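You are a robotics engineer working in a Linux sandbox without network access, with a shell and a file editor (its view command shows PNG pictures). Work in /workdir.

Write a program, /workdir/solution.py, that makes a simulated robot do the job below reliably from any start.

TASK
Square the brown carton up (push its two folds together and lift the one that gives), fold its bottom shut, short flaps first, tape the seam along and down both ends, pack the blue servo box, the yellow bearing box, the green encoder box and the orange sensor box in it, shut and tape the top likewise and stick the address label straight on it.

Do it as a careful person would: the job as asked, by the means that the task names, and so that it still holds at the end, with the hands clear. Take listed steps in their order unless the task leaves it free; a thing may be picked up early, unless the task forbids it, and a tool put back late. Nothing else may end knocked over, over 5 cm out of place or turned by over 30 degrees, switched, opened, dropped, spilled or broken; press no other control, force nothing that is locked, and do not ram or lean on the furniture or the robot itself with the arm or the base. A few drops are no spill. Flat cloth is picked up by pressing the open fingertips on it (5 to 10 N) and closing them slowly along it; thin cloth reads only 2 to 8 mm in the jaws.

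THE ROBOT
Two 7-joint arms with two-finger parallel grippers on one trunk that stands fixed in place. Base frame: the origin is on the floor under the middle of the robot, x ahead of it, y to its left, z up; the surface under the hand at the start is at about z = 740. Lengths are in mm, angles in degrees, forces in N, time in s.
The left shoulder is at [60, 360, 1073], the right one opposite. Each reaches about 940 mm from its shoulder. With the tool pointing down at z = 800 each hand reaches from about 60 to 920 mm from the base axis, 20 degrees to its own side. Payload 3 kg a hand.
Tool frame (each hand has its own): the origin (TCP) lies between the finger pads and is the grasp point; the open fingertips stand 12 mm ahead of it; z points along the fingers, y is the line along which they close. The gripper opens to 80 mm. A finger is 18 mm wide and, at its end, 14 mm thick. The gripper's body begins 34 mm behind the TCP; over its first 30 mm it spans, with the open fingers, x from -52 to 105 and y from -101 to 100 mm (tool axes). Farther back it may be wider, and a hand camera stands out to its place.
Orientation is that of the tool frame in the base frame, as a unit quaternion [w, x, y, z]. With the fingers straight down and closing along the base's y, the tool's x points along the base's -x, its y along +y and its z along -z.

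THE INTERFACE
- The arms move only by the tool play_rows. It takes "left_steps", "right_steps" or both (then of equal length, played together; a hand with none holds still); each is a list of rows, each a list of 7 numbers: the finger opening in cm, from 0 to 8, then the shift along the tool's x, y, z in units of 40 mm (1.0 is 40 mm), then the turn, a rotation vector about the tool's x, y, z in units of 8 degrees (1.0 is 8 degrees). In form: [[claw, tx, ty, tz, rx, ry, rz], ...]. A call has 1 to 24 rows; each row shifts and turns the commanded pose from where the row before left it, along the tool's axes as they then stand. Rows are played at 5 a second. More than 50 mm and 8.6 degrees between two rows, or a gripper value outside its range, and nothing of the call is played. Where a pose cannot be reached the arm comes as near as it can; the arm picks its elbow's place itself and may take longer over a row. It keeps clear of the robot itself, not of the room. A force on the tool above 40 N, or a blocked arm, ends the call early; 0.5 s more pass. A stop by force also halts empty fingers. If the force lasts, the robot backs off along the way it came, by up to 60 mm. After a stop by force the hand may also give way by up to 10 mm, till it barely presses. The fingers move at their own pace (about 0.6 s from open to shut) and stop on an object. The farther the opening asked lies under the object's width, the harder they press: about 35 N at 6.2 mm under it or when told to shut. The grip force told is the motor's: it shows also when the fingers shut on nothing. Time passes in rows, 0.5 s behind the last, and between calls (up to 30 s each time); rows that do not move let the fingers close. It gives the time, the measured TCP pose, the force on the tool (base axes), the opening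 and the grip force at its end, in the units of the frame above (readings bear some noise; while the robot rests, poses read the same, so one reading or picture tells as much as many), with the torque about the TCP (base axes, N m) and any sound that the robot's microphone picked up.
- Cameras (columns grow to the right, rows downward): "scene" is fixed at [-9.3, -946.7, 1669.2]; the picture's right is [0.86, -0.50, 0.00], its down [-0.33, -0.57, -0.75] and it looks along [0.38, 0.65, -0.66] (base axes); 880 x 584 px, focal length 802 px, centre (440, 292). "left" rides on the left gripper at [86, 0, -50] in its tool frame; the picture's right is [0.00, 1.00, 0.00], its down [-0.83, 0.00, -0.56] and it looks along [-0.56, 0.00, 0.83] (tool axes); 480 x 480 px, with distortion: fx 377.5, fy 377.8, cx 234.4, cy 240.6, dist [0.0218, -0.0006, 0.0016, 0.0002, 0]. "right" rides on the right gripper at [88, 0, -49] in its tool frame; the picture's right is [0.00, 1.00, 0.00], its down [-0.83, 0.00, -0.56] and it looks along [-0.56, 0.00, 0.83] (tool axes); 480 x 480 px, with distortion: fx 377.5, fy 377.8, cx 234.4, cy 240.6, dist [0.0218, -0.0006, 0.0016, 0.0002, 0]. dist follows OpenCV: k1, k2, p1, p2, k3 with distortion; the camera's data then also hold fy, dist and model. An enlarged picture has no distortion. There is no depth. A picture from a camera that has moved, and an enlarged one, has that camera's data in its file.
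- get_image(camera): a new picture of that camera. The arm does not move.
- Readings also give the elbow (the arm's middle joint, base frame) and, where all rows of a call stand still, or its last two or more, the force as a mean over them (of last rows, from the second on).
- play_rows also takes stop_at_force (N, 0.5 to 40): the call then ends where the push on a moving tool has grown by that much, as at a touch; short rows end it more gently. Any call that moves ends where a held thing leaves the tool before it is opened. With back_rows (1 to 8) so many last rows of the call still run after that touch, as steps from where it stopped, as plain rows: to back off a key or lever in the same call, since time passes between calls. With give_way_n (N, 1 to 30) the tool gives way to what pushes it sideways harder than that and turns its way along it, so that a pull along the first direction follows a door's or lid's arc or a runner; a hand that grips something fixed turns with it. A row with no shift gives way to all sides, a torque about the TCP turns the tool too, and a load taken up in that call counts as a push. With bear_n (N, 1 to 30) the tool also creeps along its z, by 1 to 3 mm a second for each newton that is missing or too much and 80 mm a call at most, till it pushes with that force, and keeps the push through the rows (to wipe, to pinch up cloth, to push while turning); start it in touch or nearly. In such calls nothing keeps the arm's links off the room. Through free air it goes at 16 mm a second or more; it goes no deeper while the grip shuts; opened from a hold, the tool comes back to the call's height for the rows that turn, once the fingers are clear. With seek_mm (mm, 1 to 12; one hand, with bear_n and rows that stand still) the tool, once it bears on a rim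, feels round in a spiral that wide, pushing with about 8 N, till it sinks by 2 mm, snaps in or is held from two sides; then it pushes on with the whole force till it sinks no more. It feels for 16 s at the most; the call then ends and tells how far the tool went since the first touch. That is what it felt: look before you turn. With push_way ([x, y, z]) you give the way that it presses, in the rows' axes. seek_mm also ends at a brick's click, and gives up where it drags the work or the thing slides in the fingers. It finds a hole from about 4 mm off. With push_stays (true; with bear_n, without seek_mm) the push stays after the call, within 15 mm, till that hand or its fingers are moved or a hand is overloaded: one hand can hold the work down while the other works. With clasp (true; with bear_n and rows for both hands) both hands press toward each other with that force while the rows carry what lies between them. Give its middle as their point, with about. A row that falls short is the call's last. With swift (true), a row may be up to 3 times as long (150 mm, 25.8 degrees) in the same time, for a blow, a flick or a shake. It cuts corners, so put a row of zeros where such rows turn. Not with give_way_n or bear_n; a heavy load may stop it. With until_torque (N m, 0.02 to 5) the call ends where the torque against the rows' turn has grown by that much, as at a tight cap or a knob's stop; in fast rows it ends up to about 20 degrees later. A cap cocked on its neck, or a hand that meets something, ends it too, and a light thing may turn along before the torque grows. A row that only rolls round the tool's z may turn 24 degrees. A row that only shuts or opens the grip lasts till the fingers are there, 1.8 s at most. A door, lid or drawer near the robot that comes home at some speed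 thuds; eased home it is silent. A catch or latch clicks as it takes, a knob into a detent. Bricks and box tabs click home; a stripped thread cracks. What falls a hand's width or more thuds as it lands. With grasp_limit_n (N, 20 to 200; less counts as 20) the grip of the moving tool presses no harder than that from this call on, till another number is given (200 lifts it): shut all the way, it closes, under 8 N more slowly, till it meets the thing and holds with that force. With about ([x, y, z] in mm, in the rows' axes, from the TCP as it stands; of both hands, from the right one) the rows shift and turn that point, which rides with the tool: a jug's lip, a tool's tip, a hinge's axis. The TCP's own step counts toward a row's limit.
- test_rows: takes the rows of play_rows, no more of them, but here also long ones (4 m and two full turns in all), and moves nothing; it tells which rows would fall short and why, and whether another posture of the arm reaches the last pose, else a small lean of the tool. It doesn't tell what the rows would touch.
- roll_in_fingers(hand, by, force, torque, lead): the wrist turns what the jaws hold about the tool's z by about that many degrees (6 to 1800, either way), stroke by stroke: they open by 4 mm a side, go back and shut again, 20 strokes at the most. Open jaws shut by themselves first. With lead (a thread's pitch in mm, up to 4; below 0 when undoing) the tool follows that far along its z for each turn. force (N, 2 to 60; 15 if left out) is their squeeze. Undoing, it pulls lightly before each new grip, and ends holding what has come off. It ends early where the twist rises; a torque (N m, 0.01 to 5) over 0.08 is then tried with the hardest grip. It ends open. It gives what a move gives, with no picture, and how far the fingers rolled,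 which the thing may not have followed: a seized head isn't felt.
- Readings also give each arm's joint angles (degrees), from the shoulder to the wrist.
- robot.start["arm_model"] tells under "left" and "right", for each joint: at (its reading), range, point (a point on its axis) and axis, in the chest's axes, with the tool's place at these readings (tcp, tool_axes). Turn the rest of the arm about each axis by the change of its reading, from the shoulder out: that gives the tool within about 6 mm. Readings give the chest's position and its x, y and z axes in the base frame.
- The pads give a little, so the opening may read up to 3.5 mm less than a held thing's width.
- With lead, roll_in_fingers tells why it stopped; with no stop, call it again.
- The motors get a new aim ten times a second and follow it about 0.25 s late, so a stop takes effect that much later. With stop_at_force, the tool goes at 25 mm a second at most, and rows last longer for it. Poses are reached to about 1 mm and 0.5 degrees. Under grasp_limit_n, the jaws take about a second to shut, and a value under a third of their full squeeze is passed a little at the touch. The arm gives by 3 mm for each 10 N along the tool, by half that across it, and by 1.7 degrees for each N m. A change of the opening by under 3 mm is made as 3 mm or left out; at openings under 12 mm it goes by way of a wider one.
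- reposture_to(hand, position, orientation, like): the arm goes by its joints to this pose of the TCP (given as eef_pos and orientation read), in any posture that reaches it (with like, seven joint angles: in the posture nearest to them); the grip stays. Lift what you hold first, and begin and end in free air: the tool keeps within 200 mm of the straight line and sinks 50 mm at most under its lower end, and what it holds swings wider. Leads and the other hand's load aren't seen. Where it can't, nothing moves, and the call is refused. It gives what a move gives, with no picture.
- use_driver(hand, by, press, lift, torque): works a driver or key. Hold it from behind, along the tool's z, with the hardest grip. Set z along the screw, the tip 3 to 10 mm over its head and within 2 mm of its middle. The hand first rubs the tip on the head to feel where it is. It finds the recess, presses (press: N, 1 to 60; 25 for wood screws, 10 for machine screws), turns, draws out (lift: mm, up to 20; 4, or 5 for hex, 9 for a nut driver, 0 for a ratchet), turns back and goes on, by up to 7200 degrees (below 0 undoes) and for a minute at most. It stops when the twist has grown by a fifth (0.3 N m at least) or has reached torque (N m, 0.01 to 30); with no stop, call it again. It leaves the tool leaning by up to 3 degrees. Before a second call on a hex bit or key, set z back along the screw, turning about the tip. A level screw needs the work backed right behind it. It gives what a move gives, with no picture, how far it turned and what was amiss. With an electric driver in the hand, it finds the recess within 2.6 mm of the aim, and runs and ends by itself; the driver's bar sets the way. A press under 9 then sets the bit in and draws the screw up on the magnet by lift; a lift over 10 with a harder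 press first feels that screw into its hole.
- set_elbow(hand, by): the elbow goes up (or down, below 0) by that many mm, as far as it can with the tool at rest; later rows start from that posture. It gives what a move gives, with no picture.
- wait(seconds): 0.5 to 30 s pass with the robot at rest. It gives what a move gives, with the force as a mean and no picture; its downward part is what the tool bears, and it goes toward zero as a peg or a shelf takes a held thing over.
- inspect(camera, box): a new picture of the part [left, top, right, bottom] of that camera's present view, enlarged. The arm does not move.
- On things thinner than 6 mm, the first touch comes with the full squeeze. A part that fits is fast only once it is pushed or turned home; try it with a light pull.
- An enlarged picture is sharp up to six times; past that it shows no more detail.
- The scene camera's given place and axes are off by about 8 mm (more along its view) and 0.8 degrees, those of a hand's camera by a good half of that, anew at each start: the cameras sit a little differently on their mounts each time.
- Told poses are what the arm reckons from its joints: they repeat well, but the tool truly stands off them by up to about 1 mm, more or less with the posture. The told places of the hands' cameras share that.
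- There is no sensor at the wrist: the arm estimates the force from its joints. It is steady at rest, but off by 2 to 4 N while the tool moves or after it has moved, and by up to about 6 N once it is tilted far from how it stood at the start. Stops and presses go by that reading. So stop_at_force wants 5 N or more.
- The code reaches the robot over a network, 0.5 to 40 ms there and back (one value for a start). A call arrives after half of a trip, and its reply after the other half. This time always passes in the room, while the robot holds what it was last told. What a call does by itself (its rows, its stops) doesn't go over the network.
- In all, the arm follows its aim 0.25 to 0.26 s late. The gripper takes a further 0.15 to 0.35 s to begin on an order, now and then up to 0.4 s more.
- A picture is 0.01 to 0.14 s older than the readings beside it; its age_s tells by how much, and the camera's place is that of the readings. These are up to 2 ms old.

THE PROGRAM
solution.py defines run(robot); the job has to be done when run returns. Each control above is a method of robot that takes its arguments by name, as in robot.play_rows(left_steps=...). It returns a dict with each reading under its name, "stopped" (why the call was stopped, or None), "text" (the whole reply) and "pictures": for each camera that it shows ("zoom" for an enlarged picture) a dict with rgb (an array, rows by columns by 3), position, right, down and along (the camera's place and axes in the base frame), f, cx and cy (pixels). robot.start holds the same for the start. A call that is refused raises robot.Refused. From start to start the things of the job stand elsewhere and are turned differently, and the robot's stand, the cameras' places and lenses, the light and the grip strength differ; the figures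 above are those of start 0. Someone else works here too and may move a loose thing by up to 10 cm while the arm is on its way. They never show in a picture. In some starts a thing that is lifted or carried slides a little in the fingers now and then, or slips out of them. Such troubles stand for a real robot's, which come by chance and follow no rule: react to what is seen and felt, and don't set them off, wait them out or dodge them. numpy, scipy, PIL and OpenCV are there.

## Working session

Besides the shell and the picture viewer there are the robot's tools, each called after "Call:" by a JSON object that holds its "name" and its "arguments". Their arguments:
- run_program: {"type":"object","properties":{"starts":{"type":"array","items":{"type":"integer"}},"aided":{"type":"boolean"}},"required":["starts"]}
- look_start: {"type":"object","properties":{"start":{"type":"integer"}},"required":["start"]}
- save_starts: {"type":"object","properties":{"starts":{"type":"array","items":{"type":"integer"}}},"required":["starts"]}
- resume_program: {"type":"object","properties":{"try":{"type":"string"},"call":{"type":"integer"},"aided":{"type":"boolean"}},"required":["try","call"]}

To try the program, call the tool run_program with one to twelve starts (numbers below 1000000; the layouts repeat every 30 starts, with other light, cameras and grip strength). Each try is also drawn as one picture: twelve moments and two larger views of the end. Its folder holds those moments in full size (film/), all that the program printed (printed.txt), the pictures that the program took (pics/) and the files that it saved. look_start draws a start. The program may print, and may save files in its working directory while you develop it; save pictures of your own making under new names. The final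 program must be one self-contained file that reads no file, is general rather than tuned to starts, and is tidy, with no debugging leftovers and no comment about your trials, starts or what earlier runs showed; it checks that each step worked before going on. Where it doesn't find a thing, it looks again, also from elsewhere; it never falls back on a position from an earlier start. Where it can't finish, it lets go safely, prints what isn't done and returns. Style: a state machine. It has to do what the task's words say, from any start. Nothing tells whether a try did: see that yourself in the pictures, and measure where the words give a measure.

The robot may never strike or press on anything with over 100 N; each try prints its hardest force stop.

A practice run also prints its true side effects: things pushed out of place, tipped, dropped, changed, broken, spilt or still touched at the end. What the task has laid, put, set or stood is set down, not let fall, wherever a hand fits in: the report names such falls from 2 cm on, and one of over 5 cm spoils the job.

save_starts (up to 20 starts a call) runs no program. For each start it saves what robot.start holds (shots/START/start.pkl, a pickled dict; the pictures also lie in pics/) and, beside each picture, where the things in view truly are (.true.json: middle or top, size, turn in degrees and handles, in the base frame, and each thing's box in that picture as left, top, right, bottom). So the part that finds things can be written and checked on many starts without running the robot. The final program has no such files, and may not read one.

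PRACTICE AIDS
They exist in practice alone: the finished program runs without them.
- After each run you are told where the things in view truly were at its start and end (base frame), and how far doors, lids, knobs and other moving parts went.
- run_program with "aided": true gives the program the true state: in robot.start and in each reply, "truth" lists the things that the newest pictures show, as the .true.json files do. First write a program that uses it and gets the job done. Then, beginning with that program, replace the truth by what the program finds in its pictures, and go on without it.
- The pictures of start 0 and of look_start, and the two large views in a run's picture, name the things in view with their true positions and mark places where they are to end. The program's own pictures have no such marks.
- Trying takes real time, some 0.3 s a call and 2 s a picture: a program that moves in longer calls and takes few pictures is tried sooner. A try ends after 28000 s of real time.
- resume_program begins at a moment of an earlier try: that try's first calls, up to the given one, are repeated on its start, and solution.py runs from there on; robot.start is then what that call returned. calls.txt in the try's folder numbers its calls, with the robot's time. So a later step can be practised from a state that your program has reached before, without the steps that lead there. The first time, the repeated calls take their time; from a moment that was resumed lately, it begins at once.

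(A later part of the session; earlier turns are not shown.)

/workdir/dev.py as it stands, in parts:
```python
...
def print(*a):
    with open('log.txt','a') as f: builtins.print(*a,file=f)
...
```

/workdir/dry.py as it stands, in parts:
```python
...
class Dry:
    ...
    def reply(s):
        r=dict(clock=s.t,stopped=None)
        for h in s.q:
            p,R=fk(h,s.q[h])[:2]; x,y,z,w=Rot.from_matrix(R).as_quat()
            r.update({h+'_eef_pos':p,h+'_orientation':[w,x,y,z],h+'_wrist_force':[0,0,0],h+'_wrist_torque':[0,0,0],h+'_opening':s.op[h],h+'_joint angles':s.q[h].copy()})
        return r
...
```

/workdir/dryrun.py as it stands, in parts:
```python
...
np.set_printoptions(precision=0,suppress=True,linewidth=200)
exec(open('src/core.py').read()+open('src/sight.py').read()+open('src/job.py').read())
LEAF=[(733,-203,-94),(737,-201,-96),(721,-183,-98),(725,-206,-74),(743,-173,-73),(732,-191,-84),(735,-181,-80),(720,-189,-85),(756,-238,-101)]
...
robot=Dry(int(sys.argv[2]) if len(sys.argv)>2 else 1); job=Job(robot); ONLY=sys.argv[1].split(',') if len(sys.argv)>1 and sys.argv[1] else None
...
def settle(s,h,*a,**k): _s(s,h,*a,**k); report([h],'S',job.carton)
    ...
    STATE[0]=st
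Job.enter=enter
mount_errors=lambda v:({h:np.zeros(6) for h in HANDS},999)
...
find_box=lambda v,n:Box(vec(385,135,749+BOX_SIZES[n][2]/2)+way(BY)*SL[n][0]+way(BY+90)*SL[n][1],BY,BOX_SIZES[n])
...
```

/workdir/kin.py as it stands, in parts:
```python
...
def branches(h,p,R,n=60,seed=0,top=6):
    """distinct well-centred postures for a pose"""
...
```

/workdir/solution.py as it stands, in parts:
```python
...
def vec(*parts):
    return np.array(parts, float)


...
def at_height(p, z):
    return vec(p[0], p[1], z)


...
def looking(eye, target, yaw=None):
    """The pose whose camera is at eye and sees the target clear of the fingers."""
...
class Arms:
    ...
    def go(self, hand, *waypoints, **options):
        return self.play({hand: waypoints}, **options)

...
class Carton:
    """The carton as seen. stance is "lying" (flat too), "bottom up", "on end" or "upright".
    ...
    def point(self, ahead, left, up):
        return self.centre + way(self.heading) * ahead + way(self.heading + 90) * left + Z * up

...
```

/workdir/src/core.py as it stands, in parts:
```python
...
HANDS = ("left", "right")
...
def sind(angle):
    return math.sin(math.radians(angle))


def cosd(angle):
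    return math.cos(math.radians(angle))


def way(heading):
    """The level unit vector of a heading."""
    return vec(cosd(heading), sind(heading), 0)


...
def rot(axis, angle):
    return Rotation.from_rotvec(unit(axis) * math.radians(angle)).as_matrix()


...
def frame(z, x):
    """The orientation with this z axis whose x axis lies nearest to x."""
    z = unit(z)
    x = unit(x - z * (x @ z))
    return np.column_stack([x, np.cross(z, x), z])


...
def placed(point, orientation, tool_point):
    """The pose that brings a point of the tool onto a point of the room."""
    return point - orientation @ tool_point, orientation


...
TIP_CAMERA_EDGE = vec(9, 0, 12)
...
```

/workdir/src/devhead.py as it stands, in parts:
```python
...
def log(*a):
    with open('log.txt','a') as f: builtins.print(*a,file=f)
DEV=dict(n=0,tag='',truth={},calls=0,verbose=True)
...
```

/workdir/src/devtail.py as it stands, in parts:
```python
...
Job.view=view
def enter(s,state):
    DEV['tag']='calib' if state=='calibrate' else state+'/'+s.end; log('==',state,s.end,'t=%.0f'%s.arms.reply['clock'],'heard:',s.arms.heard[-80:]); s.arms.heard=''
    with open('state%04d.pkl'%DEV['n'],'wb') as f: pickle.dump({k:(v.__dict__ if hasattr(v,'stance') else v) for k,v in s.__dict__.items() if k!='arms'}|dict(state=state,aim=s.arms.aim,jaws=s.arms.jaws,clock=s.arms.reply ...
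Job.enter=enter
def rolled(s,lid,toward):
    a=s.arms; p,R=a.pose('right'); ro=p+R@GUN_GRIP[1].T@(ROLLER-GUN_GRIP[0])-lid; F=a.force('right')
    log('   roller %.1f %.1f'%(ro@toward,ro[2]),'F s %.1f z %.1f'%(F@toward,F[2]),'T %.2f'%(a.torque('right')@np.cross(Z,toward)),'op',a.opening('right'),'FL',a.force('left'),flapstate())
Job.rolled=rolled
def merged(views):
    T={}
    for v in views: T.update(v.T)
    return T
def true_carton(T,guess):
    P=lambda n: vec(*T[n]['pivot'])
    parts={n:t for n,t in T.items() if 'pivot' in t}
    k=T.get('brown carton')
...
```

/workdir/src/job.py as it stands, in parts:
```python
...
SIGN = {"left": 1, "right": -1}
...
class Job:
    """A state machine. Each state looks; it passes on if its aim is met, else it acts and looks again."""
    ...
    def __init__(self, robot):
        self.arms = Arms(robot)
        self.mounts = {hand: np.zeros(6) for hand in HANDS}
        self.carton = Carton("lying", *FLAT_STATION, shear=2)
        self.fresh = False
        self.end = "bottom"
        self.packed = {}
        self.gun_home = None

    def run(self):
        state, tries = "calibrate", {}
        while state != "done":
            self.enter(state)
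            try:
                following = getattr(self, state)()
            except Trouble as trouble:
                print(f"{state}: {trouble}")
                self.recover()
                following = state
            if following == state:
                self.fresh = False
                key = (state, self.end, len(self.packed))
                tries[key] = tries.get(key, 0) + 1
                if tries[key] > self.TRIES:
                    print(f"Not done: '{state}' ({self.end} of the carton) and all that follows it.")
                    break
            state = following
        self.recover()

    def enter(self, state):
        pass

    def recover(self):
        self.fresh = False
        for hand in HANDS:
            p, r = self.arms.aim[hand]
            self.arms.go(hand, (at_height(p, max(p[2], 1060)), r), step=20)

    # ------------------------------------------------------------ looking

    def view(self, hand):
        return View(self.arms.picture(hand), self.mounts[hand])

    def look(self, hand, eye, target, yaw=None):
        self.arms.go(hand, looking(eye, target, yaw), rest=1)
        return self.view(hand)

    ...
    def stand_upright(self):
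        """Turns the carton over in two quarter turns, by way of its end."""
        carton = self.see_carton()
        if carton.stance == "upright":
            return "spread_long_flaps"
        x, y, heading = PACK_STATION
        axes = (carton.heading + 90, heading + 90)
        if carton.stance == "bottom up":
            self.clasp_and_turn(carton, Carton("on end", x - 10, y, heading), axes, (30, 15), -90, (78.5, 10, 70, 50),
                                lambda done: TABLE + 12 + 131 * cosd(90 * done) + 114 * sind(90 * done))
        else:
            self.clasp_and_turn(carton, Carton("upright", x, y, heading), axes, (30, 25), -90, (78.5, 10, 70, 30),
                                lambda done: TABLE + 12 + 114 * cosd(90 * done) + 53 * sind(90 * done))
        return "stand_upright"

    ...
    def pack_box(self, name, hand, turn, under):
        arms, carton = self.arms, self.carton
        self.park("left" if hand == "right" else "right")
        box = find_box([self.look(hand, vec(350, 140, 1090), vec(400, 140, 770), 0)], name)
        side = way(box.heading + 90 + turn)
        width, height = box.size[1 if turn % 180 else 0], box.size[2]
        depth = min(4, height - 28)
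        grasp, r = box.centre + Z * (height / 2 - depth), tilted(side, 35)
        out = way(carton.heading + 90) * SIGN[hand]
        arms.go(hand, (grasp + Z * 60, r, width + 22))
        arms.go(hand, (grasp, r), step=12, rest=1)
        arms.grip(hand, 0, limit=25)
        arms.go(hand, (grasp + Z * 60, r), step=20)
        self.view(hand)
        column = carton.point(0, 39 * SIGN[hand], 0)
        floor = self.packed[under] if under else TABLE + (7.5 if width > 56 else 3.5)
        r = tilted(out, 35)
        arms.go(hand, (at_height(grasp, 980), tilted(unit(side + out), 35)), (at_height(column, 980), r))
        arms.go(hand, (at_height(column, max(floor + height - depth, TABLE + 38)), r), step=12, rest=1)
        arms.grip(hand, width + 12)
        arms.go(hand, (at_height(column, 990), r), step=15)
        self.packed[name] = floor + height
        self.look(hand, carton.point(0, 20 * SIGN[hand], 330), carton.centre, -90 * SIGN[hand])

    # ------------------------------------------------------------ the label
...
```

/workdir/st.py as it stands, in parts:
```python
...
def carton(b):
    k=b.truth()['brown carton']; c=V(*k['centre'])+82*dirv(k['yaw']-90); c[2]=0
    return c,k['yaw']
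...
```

```bash
cd /workdir && cat dry.py kin.py off.py mk.sh lg.sh lm.sh last.sh; time python3 dryrun.py
```

```text
# offline stand-in for the robot: kinematics only
import kin, pickle, sys, numpy as np
from scipy.spatial.transform import Rotation as Rot
from kin import fk,LO,HI
PAR=dict(w=np.ones(7),scale=300,lim=0.0,pull=0.0,damp=1e-4,ref=None)
def step_ik(h,p,R,q):
    for k in range(12):
        p1,R1,P,A=fk(h,q); e=np.r_[(p-p1)/PAR['scale'],Rot.from_matrix(R@R1.T).as_rotvec()]
        if k and np.linalg.norm(e)<1e-4: break
        J=np.r_[np.cross(A,p1-P).T/PAR['scale'],A.T]; W=np.diag(1/PAR['w'])
        Ji=W@J.T@np.linalg.inv(J@W@J.T+PAR['damp']*np.eye(6)); dq=Ji@e
        if k==0:
            g=-((q-(LO+HI)/2)/((HI-LO)/2))**PAR.get('pow',1)*PAR['lim']-np.radians(q-(PAR['ref'] if PAR['ref'] is not None else kin.HOME[h]))*PAR['pull']
            dq+=(np.eye(7)-Ji@J)@g
        dq*=min(1,.3/np.abs(dq).max()); q=np.clip(q+np.degrees(dq),LO,HI)
    return q
def near_ik(h,p,R,like):
    best=None; rng=np.random.default_rng(0); like=np.array(like,float)
    for t in range(6):
        q=np.clip(like+(t>0)*rng.normal(0,1,7)*[20,20,20,10,80,30,60],LO+2,HI-2)
        for k in range(150):
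            p1,R1,P,A=fk(h,q); e=np.r_[(p-p1)/300,Rot.from_matrix(R@R1.T).as_rotvec()]
            J=np.r_[np.cross(A,p1-P).T/300,A.T]; Ji=J.T@np.linalg.inv(J@J.T+1e-4*np.eye(6))
            dq=Ji@e+(k<140)*(np.eye(7)-Ji@J)@np.radians(like-q)*.2; dq*=min(1,.3/np.abs(dq).max()); q=np.clip(q+np.degrees(dq),LO,HI)
            if np.abs(dq).max()<1e-4: break
        if np.linalg.norm(e)<5e-3 and (best is None or np.linalg.norm(q-like)<np.linalg.norm(best-like)-.5): best=q
        if t==0 and best is not None and np.linalg.norm(best-like)<60: break
    return best
class Dry:
    class Refused(Exception): pass
    def __init__(s,start=1):
        st=pickle.load(open(f'/workdir/shots/{start}/start.pkl','rb')); s.q={h:np.array(st[h+'_joint angles'],float) for h in('left','right')}
        s.cmd={h:fk(h,s.q[h])[:2] for h in s.q}; s.t=0; s.op={h:80 for h in s.q}; s.trace=[]; s.start=s.reply()
    def reply(s):
        r=dict(clock=s.t,stopped=None)
        for h in s.q:
            p,R=fk(h,s.q[h])[:2]; x,y,z,w=Rot.from_matrix(R).as_quat()
            r.update({h+'_eef_pos':p,h+'_orientation':[w,x,y,z],h+'_wrist_force':[0,0,0],h+'_wrist_torque':[0,0,0],h+'_opening':s.op[h],h+'_joint angles':s.q[h].copy()})
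        return r
    def note(s): s.trace.append({h:s.q[h].copy() for h in s.q})
    def play_rows(s,**k):
        rows={h:k[h+'_steps'] for h in s.q if h+'_steps' in k}
        for i in range(len(next(iter(rows.values())))):
            for h in rows:
                r=np.array(rows[h][i]); p,R=s.cmd[h]; s.op[h]=r[0]*10
                for f in (.5,1):
                    p2,R2=p+R@r[1:4]*40*f,R@Rot.from_rotvec(np.radians(r[4:]*8*f)).as_matrix(); s.q[h]=step_ik(h,p2,R2,s.q[h])
                s.cmd[h]=(p2,R2)
            s.t+=.2; s.note()
        s.t+=.5; return s.reply()
    def reposture_to(s,hand,position,orientation,like):
        w,x,y,z=orientation; p,R=np.array(position),Rot.from_quat([x,y,z,w]).as_matrix(); q=near_ik(hand,p,R,like)
        if q is None: raise s.Refused('no posture')
        q0=s.q[hand]; n=int(np.abs(q-q0).max()/8)+1
        for i in range(1,n+1): s.q[hand]=q0+(q-q0)*i/n; s.note()
        s.cmd[hand]=(p,R); s.t+=1+n*.15; return s.reply()
    def wait(s,seconds): s.t+=seconds; return s.reply()
import numpy as np, pickle
from scipy.spatial.transform import Rotation as Rot
M=pickle.load(open('/workdir/shots/0/start.pkl','rb'))['arm_model']
CH=np.array([0,0,1073.])
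def rod(a,t):
    K=np.array([[0,-a[2],a[1]],[a[2],0,-a[0]],[-a[1],a[0],0]]); return np.eye(3)+np.sin(t)*K+(1-np.cos(t))*K@K
def fk(h,q):
    m=M[h]; R=np.eye(3); t=np.zeros(3); P=[];A=[]
    for i in range(7):
        a=np.array(m['axis'][i]);a/=np.linalg.norm(a); p=np.array(m['point'][i])
        P.append(R@p+t+CH);A.append(R@a)
        Ri=rod(a,np.radians(q[i]-m['at'][i])); t=t+R@(p-Ri@p); R=R@Ri
    return R@np.array(m['tcp'])+t+CH, R@np.array(m['tool_axes']).T, np.array(P),np.array(A)
LO,HI=np.array(M['right']['range']).T
def ik(h,p,R,q,it=60,null=0.0,qref=None):
    q=np.array(q,float)
    for k in range(it):
        p1,R1,P,A=fk(h,q)
        e=np.r_[(p-p1)/300,Rot.from_matrix(R@R1.T).as_rotvec()]
        if np.linalg.norm(e)<1e-4 and (k>8 or not null): break
        J=np.r_[np.cross(A,p1-P).T/300,A.T]
        Ji=J.T@np.linalg.inv(J@J.T+1e-4*np.eye(6))
        dq=Ji@e
        if null:
            g=-((q-(LO+HI)/2)/((HI-LO)/2))**7
            if qref is not None: g+= -np.radians(q-qref)*.3
            dq+=(np.eye(7)-Ji@J)@g*null
        dq*=min(1,.3/np.abs(dq).max())
        q=np.clip(q+np.degrees(dq),LO,HI)
    p1,R1,P,A=fk(h,q)
    return q,np.linalg.norm(p-p1)+np.degrees(np.linalg.norm(Rot.from_matrix(R@R1.T).as_rotvec()))
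HOME={'left':[12,-7,5,135,1,51,16],'right':[1,-7,3,129,0,58,4]}
def follow(h,poses,q=None,show=True,null=.05):
    q=np.array(HOME[h] if q is None else q,float); out=[]
    for p,R in poses:
        p0,R0,_,_=fk(h,q); rv=Rot.from_matrix(R0.T@R).as_rotvec()
        n=int(max(1,np.linalg.norm(p-p0)/40,np.degrees(np.linalg.norm(rv))/8)); 
        for i in range(1,n+1): q,e=ik(h,p0+(p-p0)*i/n,R0@Rot.from_rotvec(rv*i/n).as_matrix(),q,null=null)
        P=fk(h,q)[2]
        if show: print(h[0],np.round(p).astype(int),'q',np.round(q).astype(int),'margin %d'%np.minimum(q-LO,HI-q).min(),'err %.1f'%e,'elbow',np.round(P[3]).astype(int),'wrist',np.round(P[5]).astype(int))
        out.append(q)
    return out
def branches(h,p,R,n=60,seed=0,top=6):
    """distinct well-centred postures for a pose"""
    rng=np.random.default_rng(seed); out=[]
    for i in range(n):
        q=np.array(HOME[h],float)+rng.normal(0,1,7)*[30,30,40,20,110,40,80]; q=np.clip(q,LO+5,HI-5)
        q,e=ik(h,p,R,q,it=80,null=.05,qref=np.r_[HOME[h][:4],q[4:]])
        q,e=ik(h,p,R,q,it=30)
        if e>.5 or abs(q[0])>90 or abs(q[2])>100: continue
        if any(np.abs(q-o).max()<35 for o in out): continue
        out.append(q)
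    out.sort(key=lambda q:-np.minimum(q-LO,HI-q).min())
    for q in out[:top]:
        P=fk(h,q)[2]; print(h[0],'q',np.round(q).astype(int).tolist(),'margin %d'%np.minimum(q-LO,HI-q).min(),'elbow',np.round(P[3]).astype(int),'wrist',np.round(P[5]).astype(int))
    return out
# offline helpers: load the program's parts and dumped views
import pickle,glob,sys,os,time
import numpy as np, cv2
np.set_printoptions(precision=1,suppress=True,linewidth=200)
exec(open('/workdir/src/core.py').read()+open('/workdir/src/sight.py').read(),globals())
def load(run):
    d=glob.glob('/workdir/runs/'+run+'*')[0]; out=[]
    for f in sorted(glob.glob(d+'/v*.pkl')):
        v=pickle.load(open(f,'rb')); v['pic']=dict(v['meta'],rgb=cv2.imdecode(np.frombuffer(v['png'],np.uint8),1)); v['file']=f
        v['T']={t['name'].replace('brown carton ',''):t for t in v['truth'] or []}; out.append(v)
    return out
def mounts_of(run,vs=None):
    d=glob.glob('/workdir/runs/'+run+'*')[0]; f='/workdir/cal/%s.pkl'%d.split('_')[-1]
    if not os.path.exists(f):
        os.makedirs('/workdir/cal',exist_ok=True)
        pickle.dump(mount_errors([(v['hand'],View(v['pic'])) for v in (vs or load(run)) if v['tag']=='calib'])[0],open(f,'wb'))
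    return pickle.load(open(f,'rb'))
def views(run):
    vs=load(run); m=mounts_of(run,vs)
    for v in vs: v['view']=View(v['pic'],m[v['hand']])
    return vs
def ortho(view,o,ex,ey,xr,yr,res=0.5,grid=10):
    xs=np.arange(xr[0],xr[1],res); ys=np.arange(yr[1],yr[0],-res)
    P=np.array(o,float)+xs[None,:,None]*np.array(ex,float)+ys[:,None,None]*np.array(ey,float)
    uv=view.project(P).astype(np.float32); im=cv2.remap(view.rgb,uv[...,0],uv[...,1],cv2.INTER_CUBIC)
    if grid:
        ov=im.copy()
        for g in range(int(np.ceil(xr[0]/grid))*grid,int(xr[1]),grid):
            c=int(round((g-xr[0])/res)); cv2.line(ov,(c,0),(c,im.shape[0]),(0,255,255) if g%50==0 else (255,255,255),1)
        for g in range(int(np.ceil(yr[0]/grid))*grid,int(yr[1]),grid):
            c=int(round((yr[1]-g)/res)); cv2.line(ov,(0,c),(im.shape[1],c),(0,255,255) if g%50==0 else (255,255,255),1)
        im=cv2.addWeighted(ov,.3,im,.7,0)
        for g in range(int(np.ceil(xr[0]/50))*50,int(xr[1]),50): cv2.putText(im,str(g),(int((g-xr[0])/res),12),0,.45,(255,255,0),1)
        for g in range(int(np.ceil(yr[0]/50))*50,int(yr[1]),50): cv2.putText(im,str(g),(0,int((yr[1]-g)/res)),0,.45,(255,255,0),1)
    return im
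def show(ims,cols=3,w=None,f='/workdir/m.png'):
    if w: ims=[cv2.resize(i,(w,int(i.shape[0]*w/i.shape[1])),interpolation=cv2.INTER_AREA if w<i.shape[1] else cv2.INTER_CUBIC) for i in ims]
    H=max(i.shape[0] for i in ims); W=max(i.shape[1] for i in ims); M=np.zeros((H*((len(ims)+cols-1)//cols),W*min(cols,len(ims)),3),np.uint8)
    for k,i in enumerate(ims): M[k//cols*H:k//cols*H+i.shape[0],k%cols*W:k%cols*W+i.shape[1]]=i
    cv2.imwrite(f,M[...,::-1])
#!/bin/bash
# mk.sh exp : core+sight+job+dev overlay+experiment ; mk.sh dev : full job with logging ; mk.sh final
cd /workdir/src; touch sight.py job.py devtail.py
case "$1" in
 final) cat core.py sight.py job.py > ../solution.py;;
 dev) cat core.py sight.py job.py devhead.py devtail.py > ../solution.py;;
 *) cat core.py sight.py job.py devhead.py devtail.py exp.py > ../solution.py;;
esac
python3 -m py_compile ../solution.py
#!/bin/bash
# lg.sh [run prefix] : the main lines of a log
d=$(ls -d /workdir/runs/${1}* | tail -1); echo $d; grep -E '^==|^  [A-Za-z?]|^   roller' $d/log.txt | cut -c1-${2:-170}; tail -n 8 $d/printed.txt | cut -c1-250
#!/bin/bash
# montage of the last N pictures of the last run (hand cameras turned upright)
d=$(ls -d /workdir/runs/* | tail -1); n=${1:-4}; shift
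python3 - $d $n "$@" <<'P'
import sys,glob,json
from PIL import Image, ImageDraw
d,n=sys.argv[1],int(sys.argv[2]); H=int(sys.argv[3]) if len(sys.argv)>3 else 420
fs=[f for f in sorted(glob.glob(d+'/pics/*.png')) if not f.split('/')[-1].startswith('000')][-n:]
ims=[]
for f in fs:
    i=Image.open(f).convert('RGB'); j=json.load(open(f[:-4]+'.json'))
    if j['down'][2]>0.2: i=i.rotate(180)
    elif abs(j['right'][2])>0.7: i=i.rotate(90 if j['right'][2]>0 else -90,expand=True)
    i=i.resize((int(i.width*H/i.height),H),Image.LANCZOS); ImageDraw.Draw(i).text((3,3),f.split('/')[-1],fill=(255,255,0)); ims.append(i)
rows=[[]]
for i in ims:
    if sum(k.width for k in rows[-1])+i.width>1500: rows.append([])
    rows[-1].append(i)
M=Image.new('RGB',(max(sum(k.width for k in r) for r in rows),H*len(rows)))
for y,r in enumerate(rows):
    x=0
    for i in r: M.paste(i,(x,y*H)); x+=i.width
M.save('/workdir/m.png')
P
#!/bin/bash
d=$(ls -d /workdir/runs/* | tail -1); echo $d; cut -c1-${1:-200} $d/log.txt; tail -n 12 $d/printed.txt | cut -c1-300; ls $d/pics | grep png | tr '\n' ' '
== calibrate t=0
  look:404 r [ 484.  114. 1076.] q [23, 16, 23, 100, 15, 65, 110] lim=9
== slide_flat t=34
== square t=52
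  square:482 l [440.   4. 766.] q [36, 30, 6, 131, -9, 20, -40] board=11 feed=-4
  square:484 l [440.  -8. 754.] q [37, 32, 6, 129, -10, 19, -39] board=0 feed=0
  square:484 r [ 440. -411.  755.] q [-55, 28, 38, 148, -77, 25, -36] gun=6
  square:485 l [440. -22. 754.] q [38, 33, 6, 127, -9, 21, -38] board=0 feed=14
  square:485 r [ 440. -401.  755.] q [-54, 28, 38, 148, -77, 25, -35] gun=6
  square:488 l [440. -17. 754.] q [37, 33, 6, 127, -10, 20, -38] board=0
  square:488 r [ 440. -395.  804.] q [-60, 17, 47, 154, -59, 24, -48] gun=12
  square:488 l [ 440. -106.  757.] q [32, 40, 17, 120, -4, 11, -42] board=-8
  square:488 r [ 440. -353.  913.] q [-67, -14, 86, 151, -39, 54, -43]  DRIFT
  square:493 l [ 450.  130. 1050.] q [1, -20, 25, 142, 27, 52, -81] board=-13
  square:499 r [ 440. -266.  865.] q [-84, -26, 116, 144, -22, 52, -43]  DRIFT
  square:501 r [ 440. -375.  916.] q [-66, -18, 82, 153, -39, 50, -46]  DRIFT
  square:502 r [ 440. -390.  976.] q [-48, -26, 62, 153, -31, 53, -59]  DRIFT
== stand_bottom_up t=88
  clasp_and_turn:531 r [ 420. -395.  862.] q [-19, 33, -16, 132, 60, 106, -6] gun=12
  clasp_and_turn:532 r [ 420. -381.  862.] q [-18, 33, -15, 133, 61, 104, -6] gun=12
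  clasp_and_turn:534 l [479. -92. 920.] q [5, 31, 28, 126, 113, 66, 92] feed=14
  clasp_and_turn:535 l [479. -92. 891.] q [6, 36, 27, 124, 112, 66, 89] board=10 feed=2
  clasp_and_turn:535 r [ 479. -334.  891.] q [-10, 30, -14, 131, 70, 104, 91] gun=2
  clasp_and_turn:536 l [479. -80. 891.] q [5, 35, 27, 125, 111, 67, 89] board=5 feed=-8
  clasp_and_turn:536 r [ 479. -346.  891.] q [-11, 31, -15, 130, 69, 105, 91] gun=-4
  clasp_and_turn:537 l [ 479.  -32. 1071.] q [-3, 4, 30, 137, 110, 72, 111] lim=7
  clasp_and_turn:537 r [ 479. -394. 1071.] q [-14, 8, -20, 131, 65, 113, 110] lim=8
== fold_short_flaps t=121
== steer t=143
== fold_long_flaps t=157
== tape t=174
  take_gun:697 r [ 380. -532.  814.] q [-61, 8, 37, 165, 32, 0, -62] lim=8
  take_gun:698 r [ 380. -532.  769.] q [-56, 21, 30, 162, 29, -10, -62] lim=9 gun=3
  take_gun:700 r [ 380. -532. 1069.] q [-64, -44, 31, 155, 32, 61, -59] lim=8 gun=3
  roll:721 r [ 479. -161. 1130.] q [-35, 3, 35, 125, 64, 105, 22] arms=1
  run_gun:737 l [ 380. -223.  962.] q [66, 26, -6, 98, 3, 55, 91] arms=-2
  run_gun:739 l [ 419. -126.  954.] q [48, 12, 7, 136, 15, 1, -18] arms=8
  put_gun:705 r [ 380. -532.  799.] q [-32, 12, 14, 159, 65, 1, -89] lim=9
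  put_gun:706 r [ 380. -532.  770.] q [-41, 21, 24, 152, 88, -4, -113] gun=3
  put_gun:708 r [ 380. -532. 1020.] q [-34, -34, 4, 161, 12, 45, -43] lim=7 gun=3
== stand_upright t=253
  clasp_and_turn:530 Sr [ 547. -286. 1074.] q [-20, 30, 11, 96, 48, 125, 112] lim=6
  clasp_and_turn:531 l [416. -76. 884.] q [19, 24, 22, 143, 151, 70, 69] board=2
  clasp_and_turn:531 r [ 528. -255.  884.] q [-16, 46, 10, 99, 42, 110, 99] leaf=-35
  clasp_and_turn:532 l [423. -88. 884.] q [19, 26, 23, 140, 152, 68, 69] board=2
  clasp_and_turn:532 r [ 521. -243.  884.] q [-15, 45, 10, 101, 43, 108, 99] leaf=-32
  clasp_and_turn:534 l [ 417. -113.  890.] q [26, 25, 16, 133, 128, 61, -6] board=9
  clasp_and_turn:534 r [ 417. -297.  890.] q [-29, 16, 8, 149, 69, 84, -5] leaf=-23
  clasp_and_turn:530 Sl [ 454.  -63. 1067.] q [10, 6, 20, 133, 102, 72, 110] lim=8
  clasp_and_turn:531 l [454. -99. 877.] q [15, 35, 19, 123, 105, 69, 90] board=11 feed=11
  clasp_and_turn:534 r [ 417. -297.  829.] q [-14, 28, -7, 144, 73, 86, -13] gun=7
  clasp_and_turn:535 l [ 417. -113.  816.] q [24, 37, 16, 128, 127, 63, -14] board=2
  clasp_and_turn:535 r [ 417. -297.  816.] q [-14, 30, -6, 143, 74, 86, -14] gun=-5
  clasp_and_turn:536 l [ 417. -102.  816.] q [23, 37, 16, 129, 126, 64, -14] board=2
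  clasp_and_turn:536 r [ 417. -308.  816.] q [-15, 30, -7, 142, 72, 86, -14] gun=-5
== spread_long_flaps t=315
== pack t=330
  pack_box:775 r [431.  84. 777.] q [35, 35, 18, 121, -90, 36, -48] board=8
  pack_box:777 r [431.  84. 837.] q [33, 27, 20, 125, -82, 36, -56] board=8
  pack_box:775 l [350. 181. 779.] q [15, 20, 10, 143, 13, 50, 12] board=10
  pack_box:777 l [350. 181. 839.] q [15, 10, 10, 145, 14, 59, 13] board=10
  look:404 l [ 440. -248. 1044.] q [65, 61, -12, 25, -1, 113, -33]  ERR 5
  look:404 l [ 420.  140. 1018.] q [16, 99, -2, 6, 71, 173, 86] lim=0 leaf=-43 board=13 feed=8 carton=-99 ERR 122
  pack_box:774 l [346.  87. 841.] q [18, 99, -4, 6, 78, 164, 91] lim=0 leaf=-10 feed=6 ERR 184
  pack_box:775 l [346.  87. 781.] q [12, 99, -7, 6, 77, 160, 86] lim=0 leaf=5 feed=8 ERR 234
  pack_box:777 l [346.  87. 841.] q [16, 99, -5, 6, 79, 163, 91] lim=0 leaf=10 feed=8 ERR 192
  pack_box:782 l [ 440. -166.  980.] q [48, 90, -49, 6, 37, 143, -28] lim=0 leaf=-47 feed=-26 ERR 182
  pack_box:783 l [ 440. -166.  814.] q [45, 99, -44, 6, 32, 134, -23] lim=0 leaf=-35 board=13 feed=-53 table=3 ERR 191
  pack_box:785 l [ 440. -166.  990.] q [52, 89, -42, 6, 26, 143, -32] lim=0 leaf=-17 feed=-12 table=2 ERR 162
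  look:404 l [ 440. -248. 1044.] q [66, 62, -17, 25, 3, 113, -34] lim=0 carton=20 ERR 5
== steer t=430
== fold_short_flaps t=448
== fold_long_flaps t=493
== tape t=512
  take_gun:697 r [ 380. -532.  814.] q [-61, 8, 37, 165, 32, 0, -62] lim=8
  take_gun:698 r [ 380. -532.  769.] q [-56, 21, 30, 162, 29, -10, -62] lim=9 gun=3
  take_gun:700 r [ 380. -532. 1069.] q [-64, -44, 31, 155, 32, 61, -59] lim=8 gun=3
  roll:721 r [ 479. -161. 1051.] q [-33, 11, 35, 127, 60, 97, 16] arms=1
  run_gun:737 l [ 380. -223.  884.] q [67, 33, -6, 100, 5, 47, 90] arms=-2
  run_gun:739 l [ 419. -126.  875.] q [46, 24, 2, 133, -30, -10, 20] arms=8
  run_gun:748 l [366. -41. 996.] q [-82, 12, 128, 153, -30, 4, 16]  DRIFT
  put_gun:705 r [ 380. -532.  799.] q [-33, 12, 15, 159, 65, 1, -89] lim=9
  put_gun:706 r [ 380. -532.  770.] q [-43, 21, 25, 152, 87, -5, -112] gun=3
  put_gun:708 r [ 380. -532. 1020.] q [-34, -34, 5, 161, 12, 45, -43] lim=7 gun=3
== label t=592
  label:804 r [524. 110. 828.] q [35, 37, 16, 111, -99, 42, 40] board=-6
  label:806 r [494. 110. 915.] q [34, 24, 20, 118, -89, 42, 33] board=-6
  label:818 r [ 455. -239.  920.] q [33, -11, -15, 165, 17, 7, -120] lim=9
t=635
real	0m10.731s
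user	0m10.775s
sys	0m0.112s
```

View /workdir/start0/pics/000_scene.png

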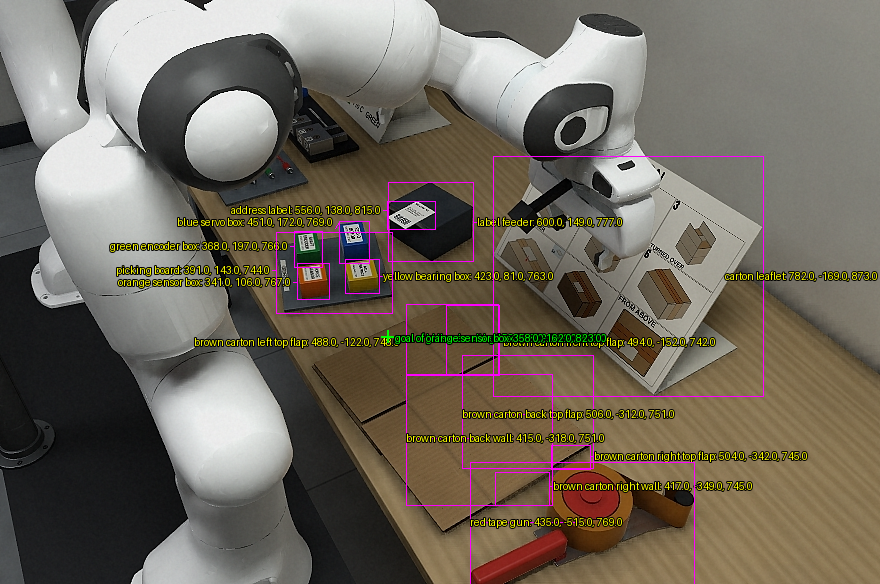

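```bash
cd /workdir && d=$(ls -d runs/051*); head -n 30 $d/calls.txt | cut -c1-150; ls $d | head -50 | tr '\n' ' '; grep '^==' $d/log.txt
```

```text
1 0.9 s play_rows
2 3.6 s play_rows
3 6.0 s play_rows
4 6.0 s get_image
5 8.9 s play_rows
6 9.0 s get_image
7 11.7 s play_rows
8 11.8 s get_image
9 14.7 s play_rows
10 14.8 s get_image
11 17.3 s play_rows
12 18.2 s reposture_to
13 22.7 s play_rows
14 22.7 s get_image
15 25.7 s play_rows
16 25.7 s get_image
17 28.5 s play_rows
18 28.5 s get_image
19 31.6 s play_rows
20 31.6 s get_image
21 35.2 s play_rows
22 35.9 s reposture_to
23 40.0 s play_rows
24 40.0 s get_image
25 40.1 s get_image
26 43.2 s play_rows
27 44.6 s play_rows
28 45.3 s play_rows
29 48.9 s play_rows
30 52.2 s play_rows
c010.pkl c012.pkl c014.pkl c016.pkl c018.pkl c020.pkl calls.txt film film.png log.txt pics printed.txt solution.py state0000.pkl state0008.pkl state0010.pkl state0012.pkl state0014.pkl state0016.pkl state0018.pkl state0020.pkl v001.pkl v002.pkl v003.pkl v004.pkl v005.pkl v006.pkl v007.pkl v008.pkl v009.pkl v010.pkl v011.pkl v012.pkl v013.pkl v014.pkl v015.pkl v016.pkl v017.pkl v018.pkl v019.pkl v020.pkl == calibrate bottom t=0 heard: 
== slide_flat bottom t=36 heard: 
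== slide_flat bottom t=49 heard: 
== slide_flat bottom t=61 heard: 
== slide_flat bottom t=72 heard: 
== square bottom t=75 heard: 
== square bottom t=91 heard: thud
== square bottom t=122 heard: 
== stand_bottom_up bottom t=125 heard: 
== stand_bottom_up bottom t=147 heard: 
```

```bash
cd /workdir && python3 - <<'E'
import re
p='src/devhead.py'; s=open(p).read()
s+='''
class Counting:
    def __init__(s,robot): s.robot=robot; s.start=robot.start; s.Refused=robot.Refused
    def __getattr__(s,name):
        f=getattr(s.robot,name)
        def call(**k):
            r=f(**k); DEV['calls']+=1
            if 'left_eef_pos' in r: DEV['moved']=DEV['calls']
            return r
        return call
'''
open(p,'w').write(s)
p='src/devtail.py'; s=open(p).read()
a=s.index("def enter(s,state):"); b=s.index("Job.enter=enter")
s=s[:a]+'''def enter(s,state):
    DEV['tag']='calib' if state=='calibrate' else state+'/'+s.end; DEV['k']=DEV.get('k',0)+1
    log('== #%d'%DEV['k'],state,s.end,'t=%.0f'%s.arms.reply['clock'],'heard:',s.arms.heard[-80:]); s.arms.heard=''
    with open('state%03d.pkl'%DEV['k'],'wb') as f: pickle.dump(dict(job={k:(v.__dict__ if hasattr(v,'stance') else v) for k,v in s.__dict__.items() if k!='arms'},state=state,aim=s.arms.aim,jaws=s.arms.jaws,call=DEV.get('moved',0),n=DEV['n'],k=DEV['k']),f)
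    if state+'/'+s.end==globals().get('STOP_AT'): raise StopHere
class StopHere(Exception): pass
def run(robot):
    job=Job(Counting(robot))
    if 'RESUME' in globals():
        import base64
        d=pickle.loads(base64.b64decode(RESUME)); job.__dict__.update(d['job']); job.carton=Carton(**job.carton); job.fresh=False
        job.arms.aim,job.arms.jaws=d['aim'],d['jaws']; DEV.update(calls=d['call'],moved=d['call'],n=d['n'],k=d['k']-1); job.state=globals().get('FORCE_STATE',d['state'])
    try: globals().get('experiment',Job.run)(job)
    except StopHere: pass
'''+s[b:]
open(p,'w').write(s)
p='src/job.py'; s=open(p).read()
s=s.replace('''        state, tries = "calibrate", {}
''','''        state, tries = self.state, {}
''').replace('''        self.gun_home = None

''','''        self.gun_home = None
        self.state = "calibrate"

''')
s=s.replace('''            p, r = self.arms.aim[hand]
            self.arms.go(hand, (at_height(p, max(p[2], 1060)), r), step=20)
''','''            p, r = self.arms.aim[hand]
            try:
                self.arms.go(hand, (at_height(p, max(p[2], 1060)), r), step=20)
            except Trouble:
                pass
''')
s=s.replace("axes, (30, 15), -90, (78.5, 10, 70, 50),","axes, (28, 15), -90, (78.5, 0, 62, 50),")
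s=s.replace("axes, (30, 25), -90, (78.5, 10, 70, 30),","axes, (35, 25), -90, (78.5, 10, 70, 30),")
s=s.replace('''        self.look(hand, carton.point(0, 20 * SIGN[hand], 330), carton.centre, -90 * SIGN[hand])
''','''        self.look(hand, carton.point(-20, 110 * SIGN[hand], 330), carton.centre, -90 * SIGN[hand])
''')
s=s.replace('''        box = find_box([self.look(hand, vec(350, 140, 1090), vec(400, 140, 770), 0)], name)
''','''        arms.settle(hand, looking(vec(350, 140, 1090), vec(400, 140, 770), 0))
        box = find_box([self.view(hand)], name)
''')
open(p,'w').write(s)
E
cat > rs.py <<'E'
# rs.py run k [STOP_AT] [FORCE_STATE]: build a dev solution that resumes at state #k of a run
import sys,glob,pickle,base64,os,subprocess
d=glob.glob('/workdir/runs/'+sys.argv[1]+'*')[0]; raw=open(d+'/state%03d.pkl'%int(sys.argv[2]),'rb').read(); st=pickle.loads(raw)
subprocess.run(['/workdir/mk.sh',os.environ.get('MK','dev')])
with open('/workdir/solution.py','a') as f:
    f.write('\nRESUME=%r\n'%base64.b64encode(raw).decode())
    if len(sys.argv)>3 and sys.argv[3]: f.write('STOP_AT=%r\n'%sys.argv[3])
    if len(sys.argv)>4: f.write('FORCE_STATE=%r\n'%sys.argv[4])
print('try',os.path.basename(d),'call',st['call'],st['state'])
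E
python3 dryrun.py stand_upright,pack | cut -c1-150
```

```text
== calibrate t=0
== slide_flat t=34
== square t=52
== stand_bottom_up t=88
== fold_short_flaps t=121
== steer t=143
== fold_long_flaps t=157
== tape t=174
== stand_upright t=253
stand_upright: no posture
  recover:398 l [ 405.   18. 1196.] q [35, -21, 6, 126, 12, 63, -40] 
  recover:398 r [ 499. -374. 1196.] q [15, -20, -19, 120, 8, 83, -108] 
  see_carton:421 Sl [ 405.   18. 1196.] q [35, -21, 6, 126, 12, 63, -40] 
  see_carton:421 Sr [ 499. -374. 1196.] q [15, -20, -19, 120, 8, 83, -108] 
stand_upright: no posture
  recover:398 l [ 405.   18. 1196.] q [35, -21, 6, 126, 12, 63, -40] 
  recover:398 r [ 499. -374. 1196.] q [15, -20, -19, 120, 8, 83, -108] 
  see_carton:421 Sl [ 405.   18. 1196.] q [35, -21, 6, 126, 12, 63, -40] 
  see_carton:421 Sr [ 499. -374. 1196.] q [15, -20, -19, 120, 8, 83, -108] 
stand_upright: no posture
  recover:398 l [ 405.   18. 1196.] q [35, -21, 6, 126, 12, 63, -40] 
  recover:398 r [ 499. -374. 1196.] q [15, -20, -19, 120, 8, 83, -108] 
  see_carton:421 Sl [ 405.   18. 1196.] q [35, -21, 6, 126, 12, 63, -40] 
  see_carton:421 Sr [ 499. -374. 1196.] q [15, -20, -19, 120, 8, 83, -108] 
stand_upright: no posture
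  recover:398 l [ 405.   18. 1196.] q [35, -21, 6, 126, 12, 63, -40] 
  recover:398 r [ 499. -374. 1196.] q [15, -20, -19, 120, 8, 83, -108] 
  see_carton:421 Sl [ 405.   18. 1196.] q [35, -21, 6, 126, 12, 63, -40] 
  see_carton:421 Sr [ 499. -374. 1196.] q [15, -20, -19, 120, 8, 83, -108] 
stand_upright: no posture
  recover:398 l [ 405.   18. 1196.] q [35, -21, 6, 126, 12, 63, -40] 
  recover:398 r [ 499. -374. 1196.] q [15, -20, -19, 120, 8, 83, -108] 
Not done: 'stand_upright' (top of the carton) and all that follows it.
  recover:398 l [ 405.   18. 1196.] q [35, -21, 6, 126, 12, 63, -40] 
  recover:398 r [ 499. -374. 1196.] q [15, -20, -19, 120, 8, 83, -108] 
t=270
```

```bash
cd /workdir && cat > t3.py <<'E'
import kin
from off import *
SIGN={'left':1,'right':-1}
start=Carton('bottom up',452,-178,32)
for tilt,roll,z,gap,contact in ((0,62,190,50,(28,15)),(0,45,190,50,(28,15)),(0,62,0,0,(28,15)),(0,45,0,0,(28,15)),(0,45,130,30,(28,15))):
  for hand in HANDS:
    axis=way(122); inward=-SIGN[hand]*axis; middle=start.centre+Z*z+np.cross(axis,Z)*contact[0]+Z*contact[1]
    r=rot(axis,roll)@frame(inward*cosd(tilt)-Z*sind(tilt),Z); p,r=placed(middle-inward*(78.5+gap),r,TIP_CAMERA_EDGE)
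    print(tilt,roll,z,hand,p); kin.branches(hand,p,r,n=25,top=2)
E
python3 t3.py
```

```text
0 62 190 left [ 394.6  -48.2 1071.8]
0 62 190 right [ 543.5 -286.5 1071.8]
r q [20, 33, -41, 102, 67, 137, 95] margin 24 elbow [ 289 -333 1305] wrist [ 613 -487 1146]
r q [-20, 26, 7, 104, 55, 121, 103] margin 15 elbow [ 263 -423 1321] wrist [ 604 -493 1138]
0 45 190 left [ 395.9  -47.4 1069.6]
0 45 190 right [ 544.8 -285.7 1069.6]
r q [18, 32, -38, 102, 66, 136, 78] margin 40 elbow [ 288 -339 1306] wrist [ 613 -487 1143]
r q [-18, 26, 5, 104, 56, 122, 86] margin 33 elbow [ 266 -418 1319] wrist [ 606 -492 1136]
0 62 0 left [421.  -90.6 881.8]
l q [-31, 71, 65, 137, 148, 53, 12] margin 16 elbow [ 364  456 1142] wrist [369 121 938]
l q [7, 32, 37, 142, 161, 73, 49] margin 2 elbow [ 275  285 1307] wrist [329  96 967]
0 62 0 right [ 517.  -244.1  881.8]
r q [21, 50, -34, 105, 68, 126, 78] margin 41 elbow [ 342 -300 1226] wrist [ 606 -432  966]
r q [-21, 43, 14, 108, 48, 104, 90] margin 28 elbow [ 324 -439 1247] wrist [ 591 -442  959]
0 45 0 left [422.4 -89.8 879.6]
l q [7, 32, 36, 141, 161, 73, 32] margin 2 elbow [ 276  284 1306] wrist [330  96 965]
0 45 0 right [ 518.3 -243.3  879.6]
r q [17, 48, -29, 104, 66, 124, 62] margin 50 elbow [ 343 -314 1230] wrist [ 606 -432  964]
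r q [-19, 44, 11, 107, 49, 104, 73] margin 46 elbow [ 327 -433 1246] wrist [ 593 -440  958]
0 45 130 left [ 406.5  -64.3 1009.6]
l q [-46, 50, 86, 148, 163, 48, 5] margin 0 elbow [ 291  478 1271] wrist [ 345  141 1077]
0 45 130 right [ 534.2 -268.7 1009.6]
r q [23, 38, -41, 105, 67, 134, 71] margin 45 elbow [ 305 -316 1285] wrist [ 611 -465 1089]
r q [-17, 30, 7, 107, 54, 116, 81] margin 38 elbow [ 282 -419 1305] wrist [ 600 -471 1081]
```

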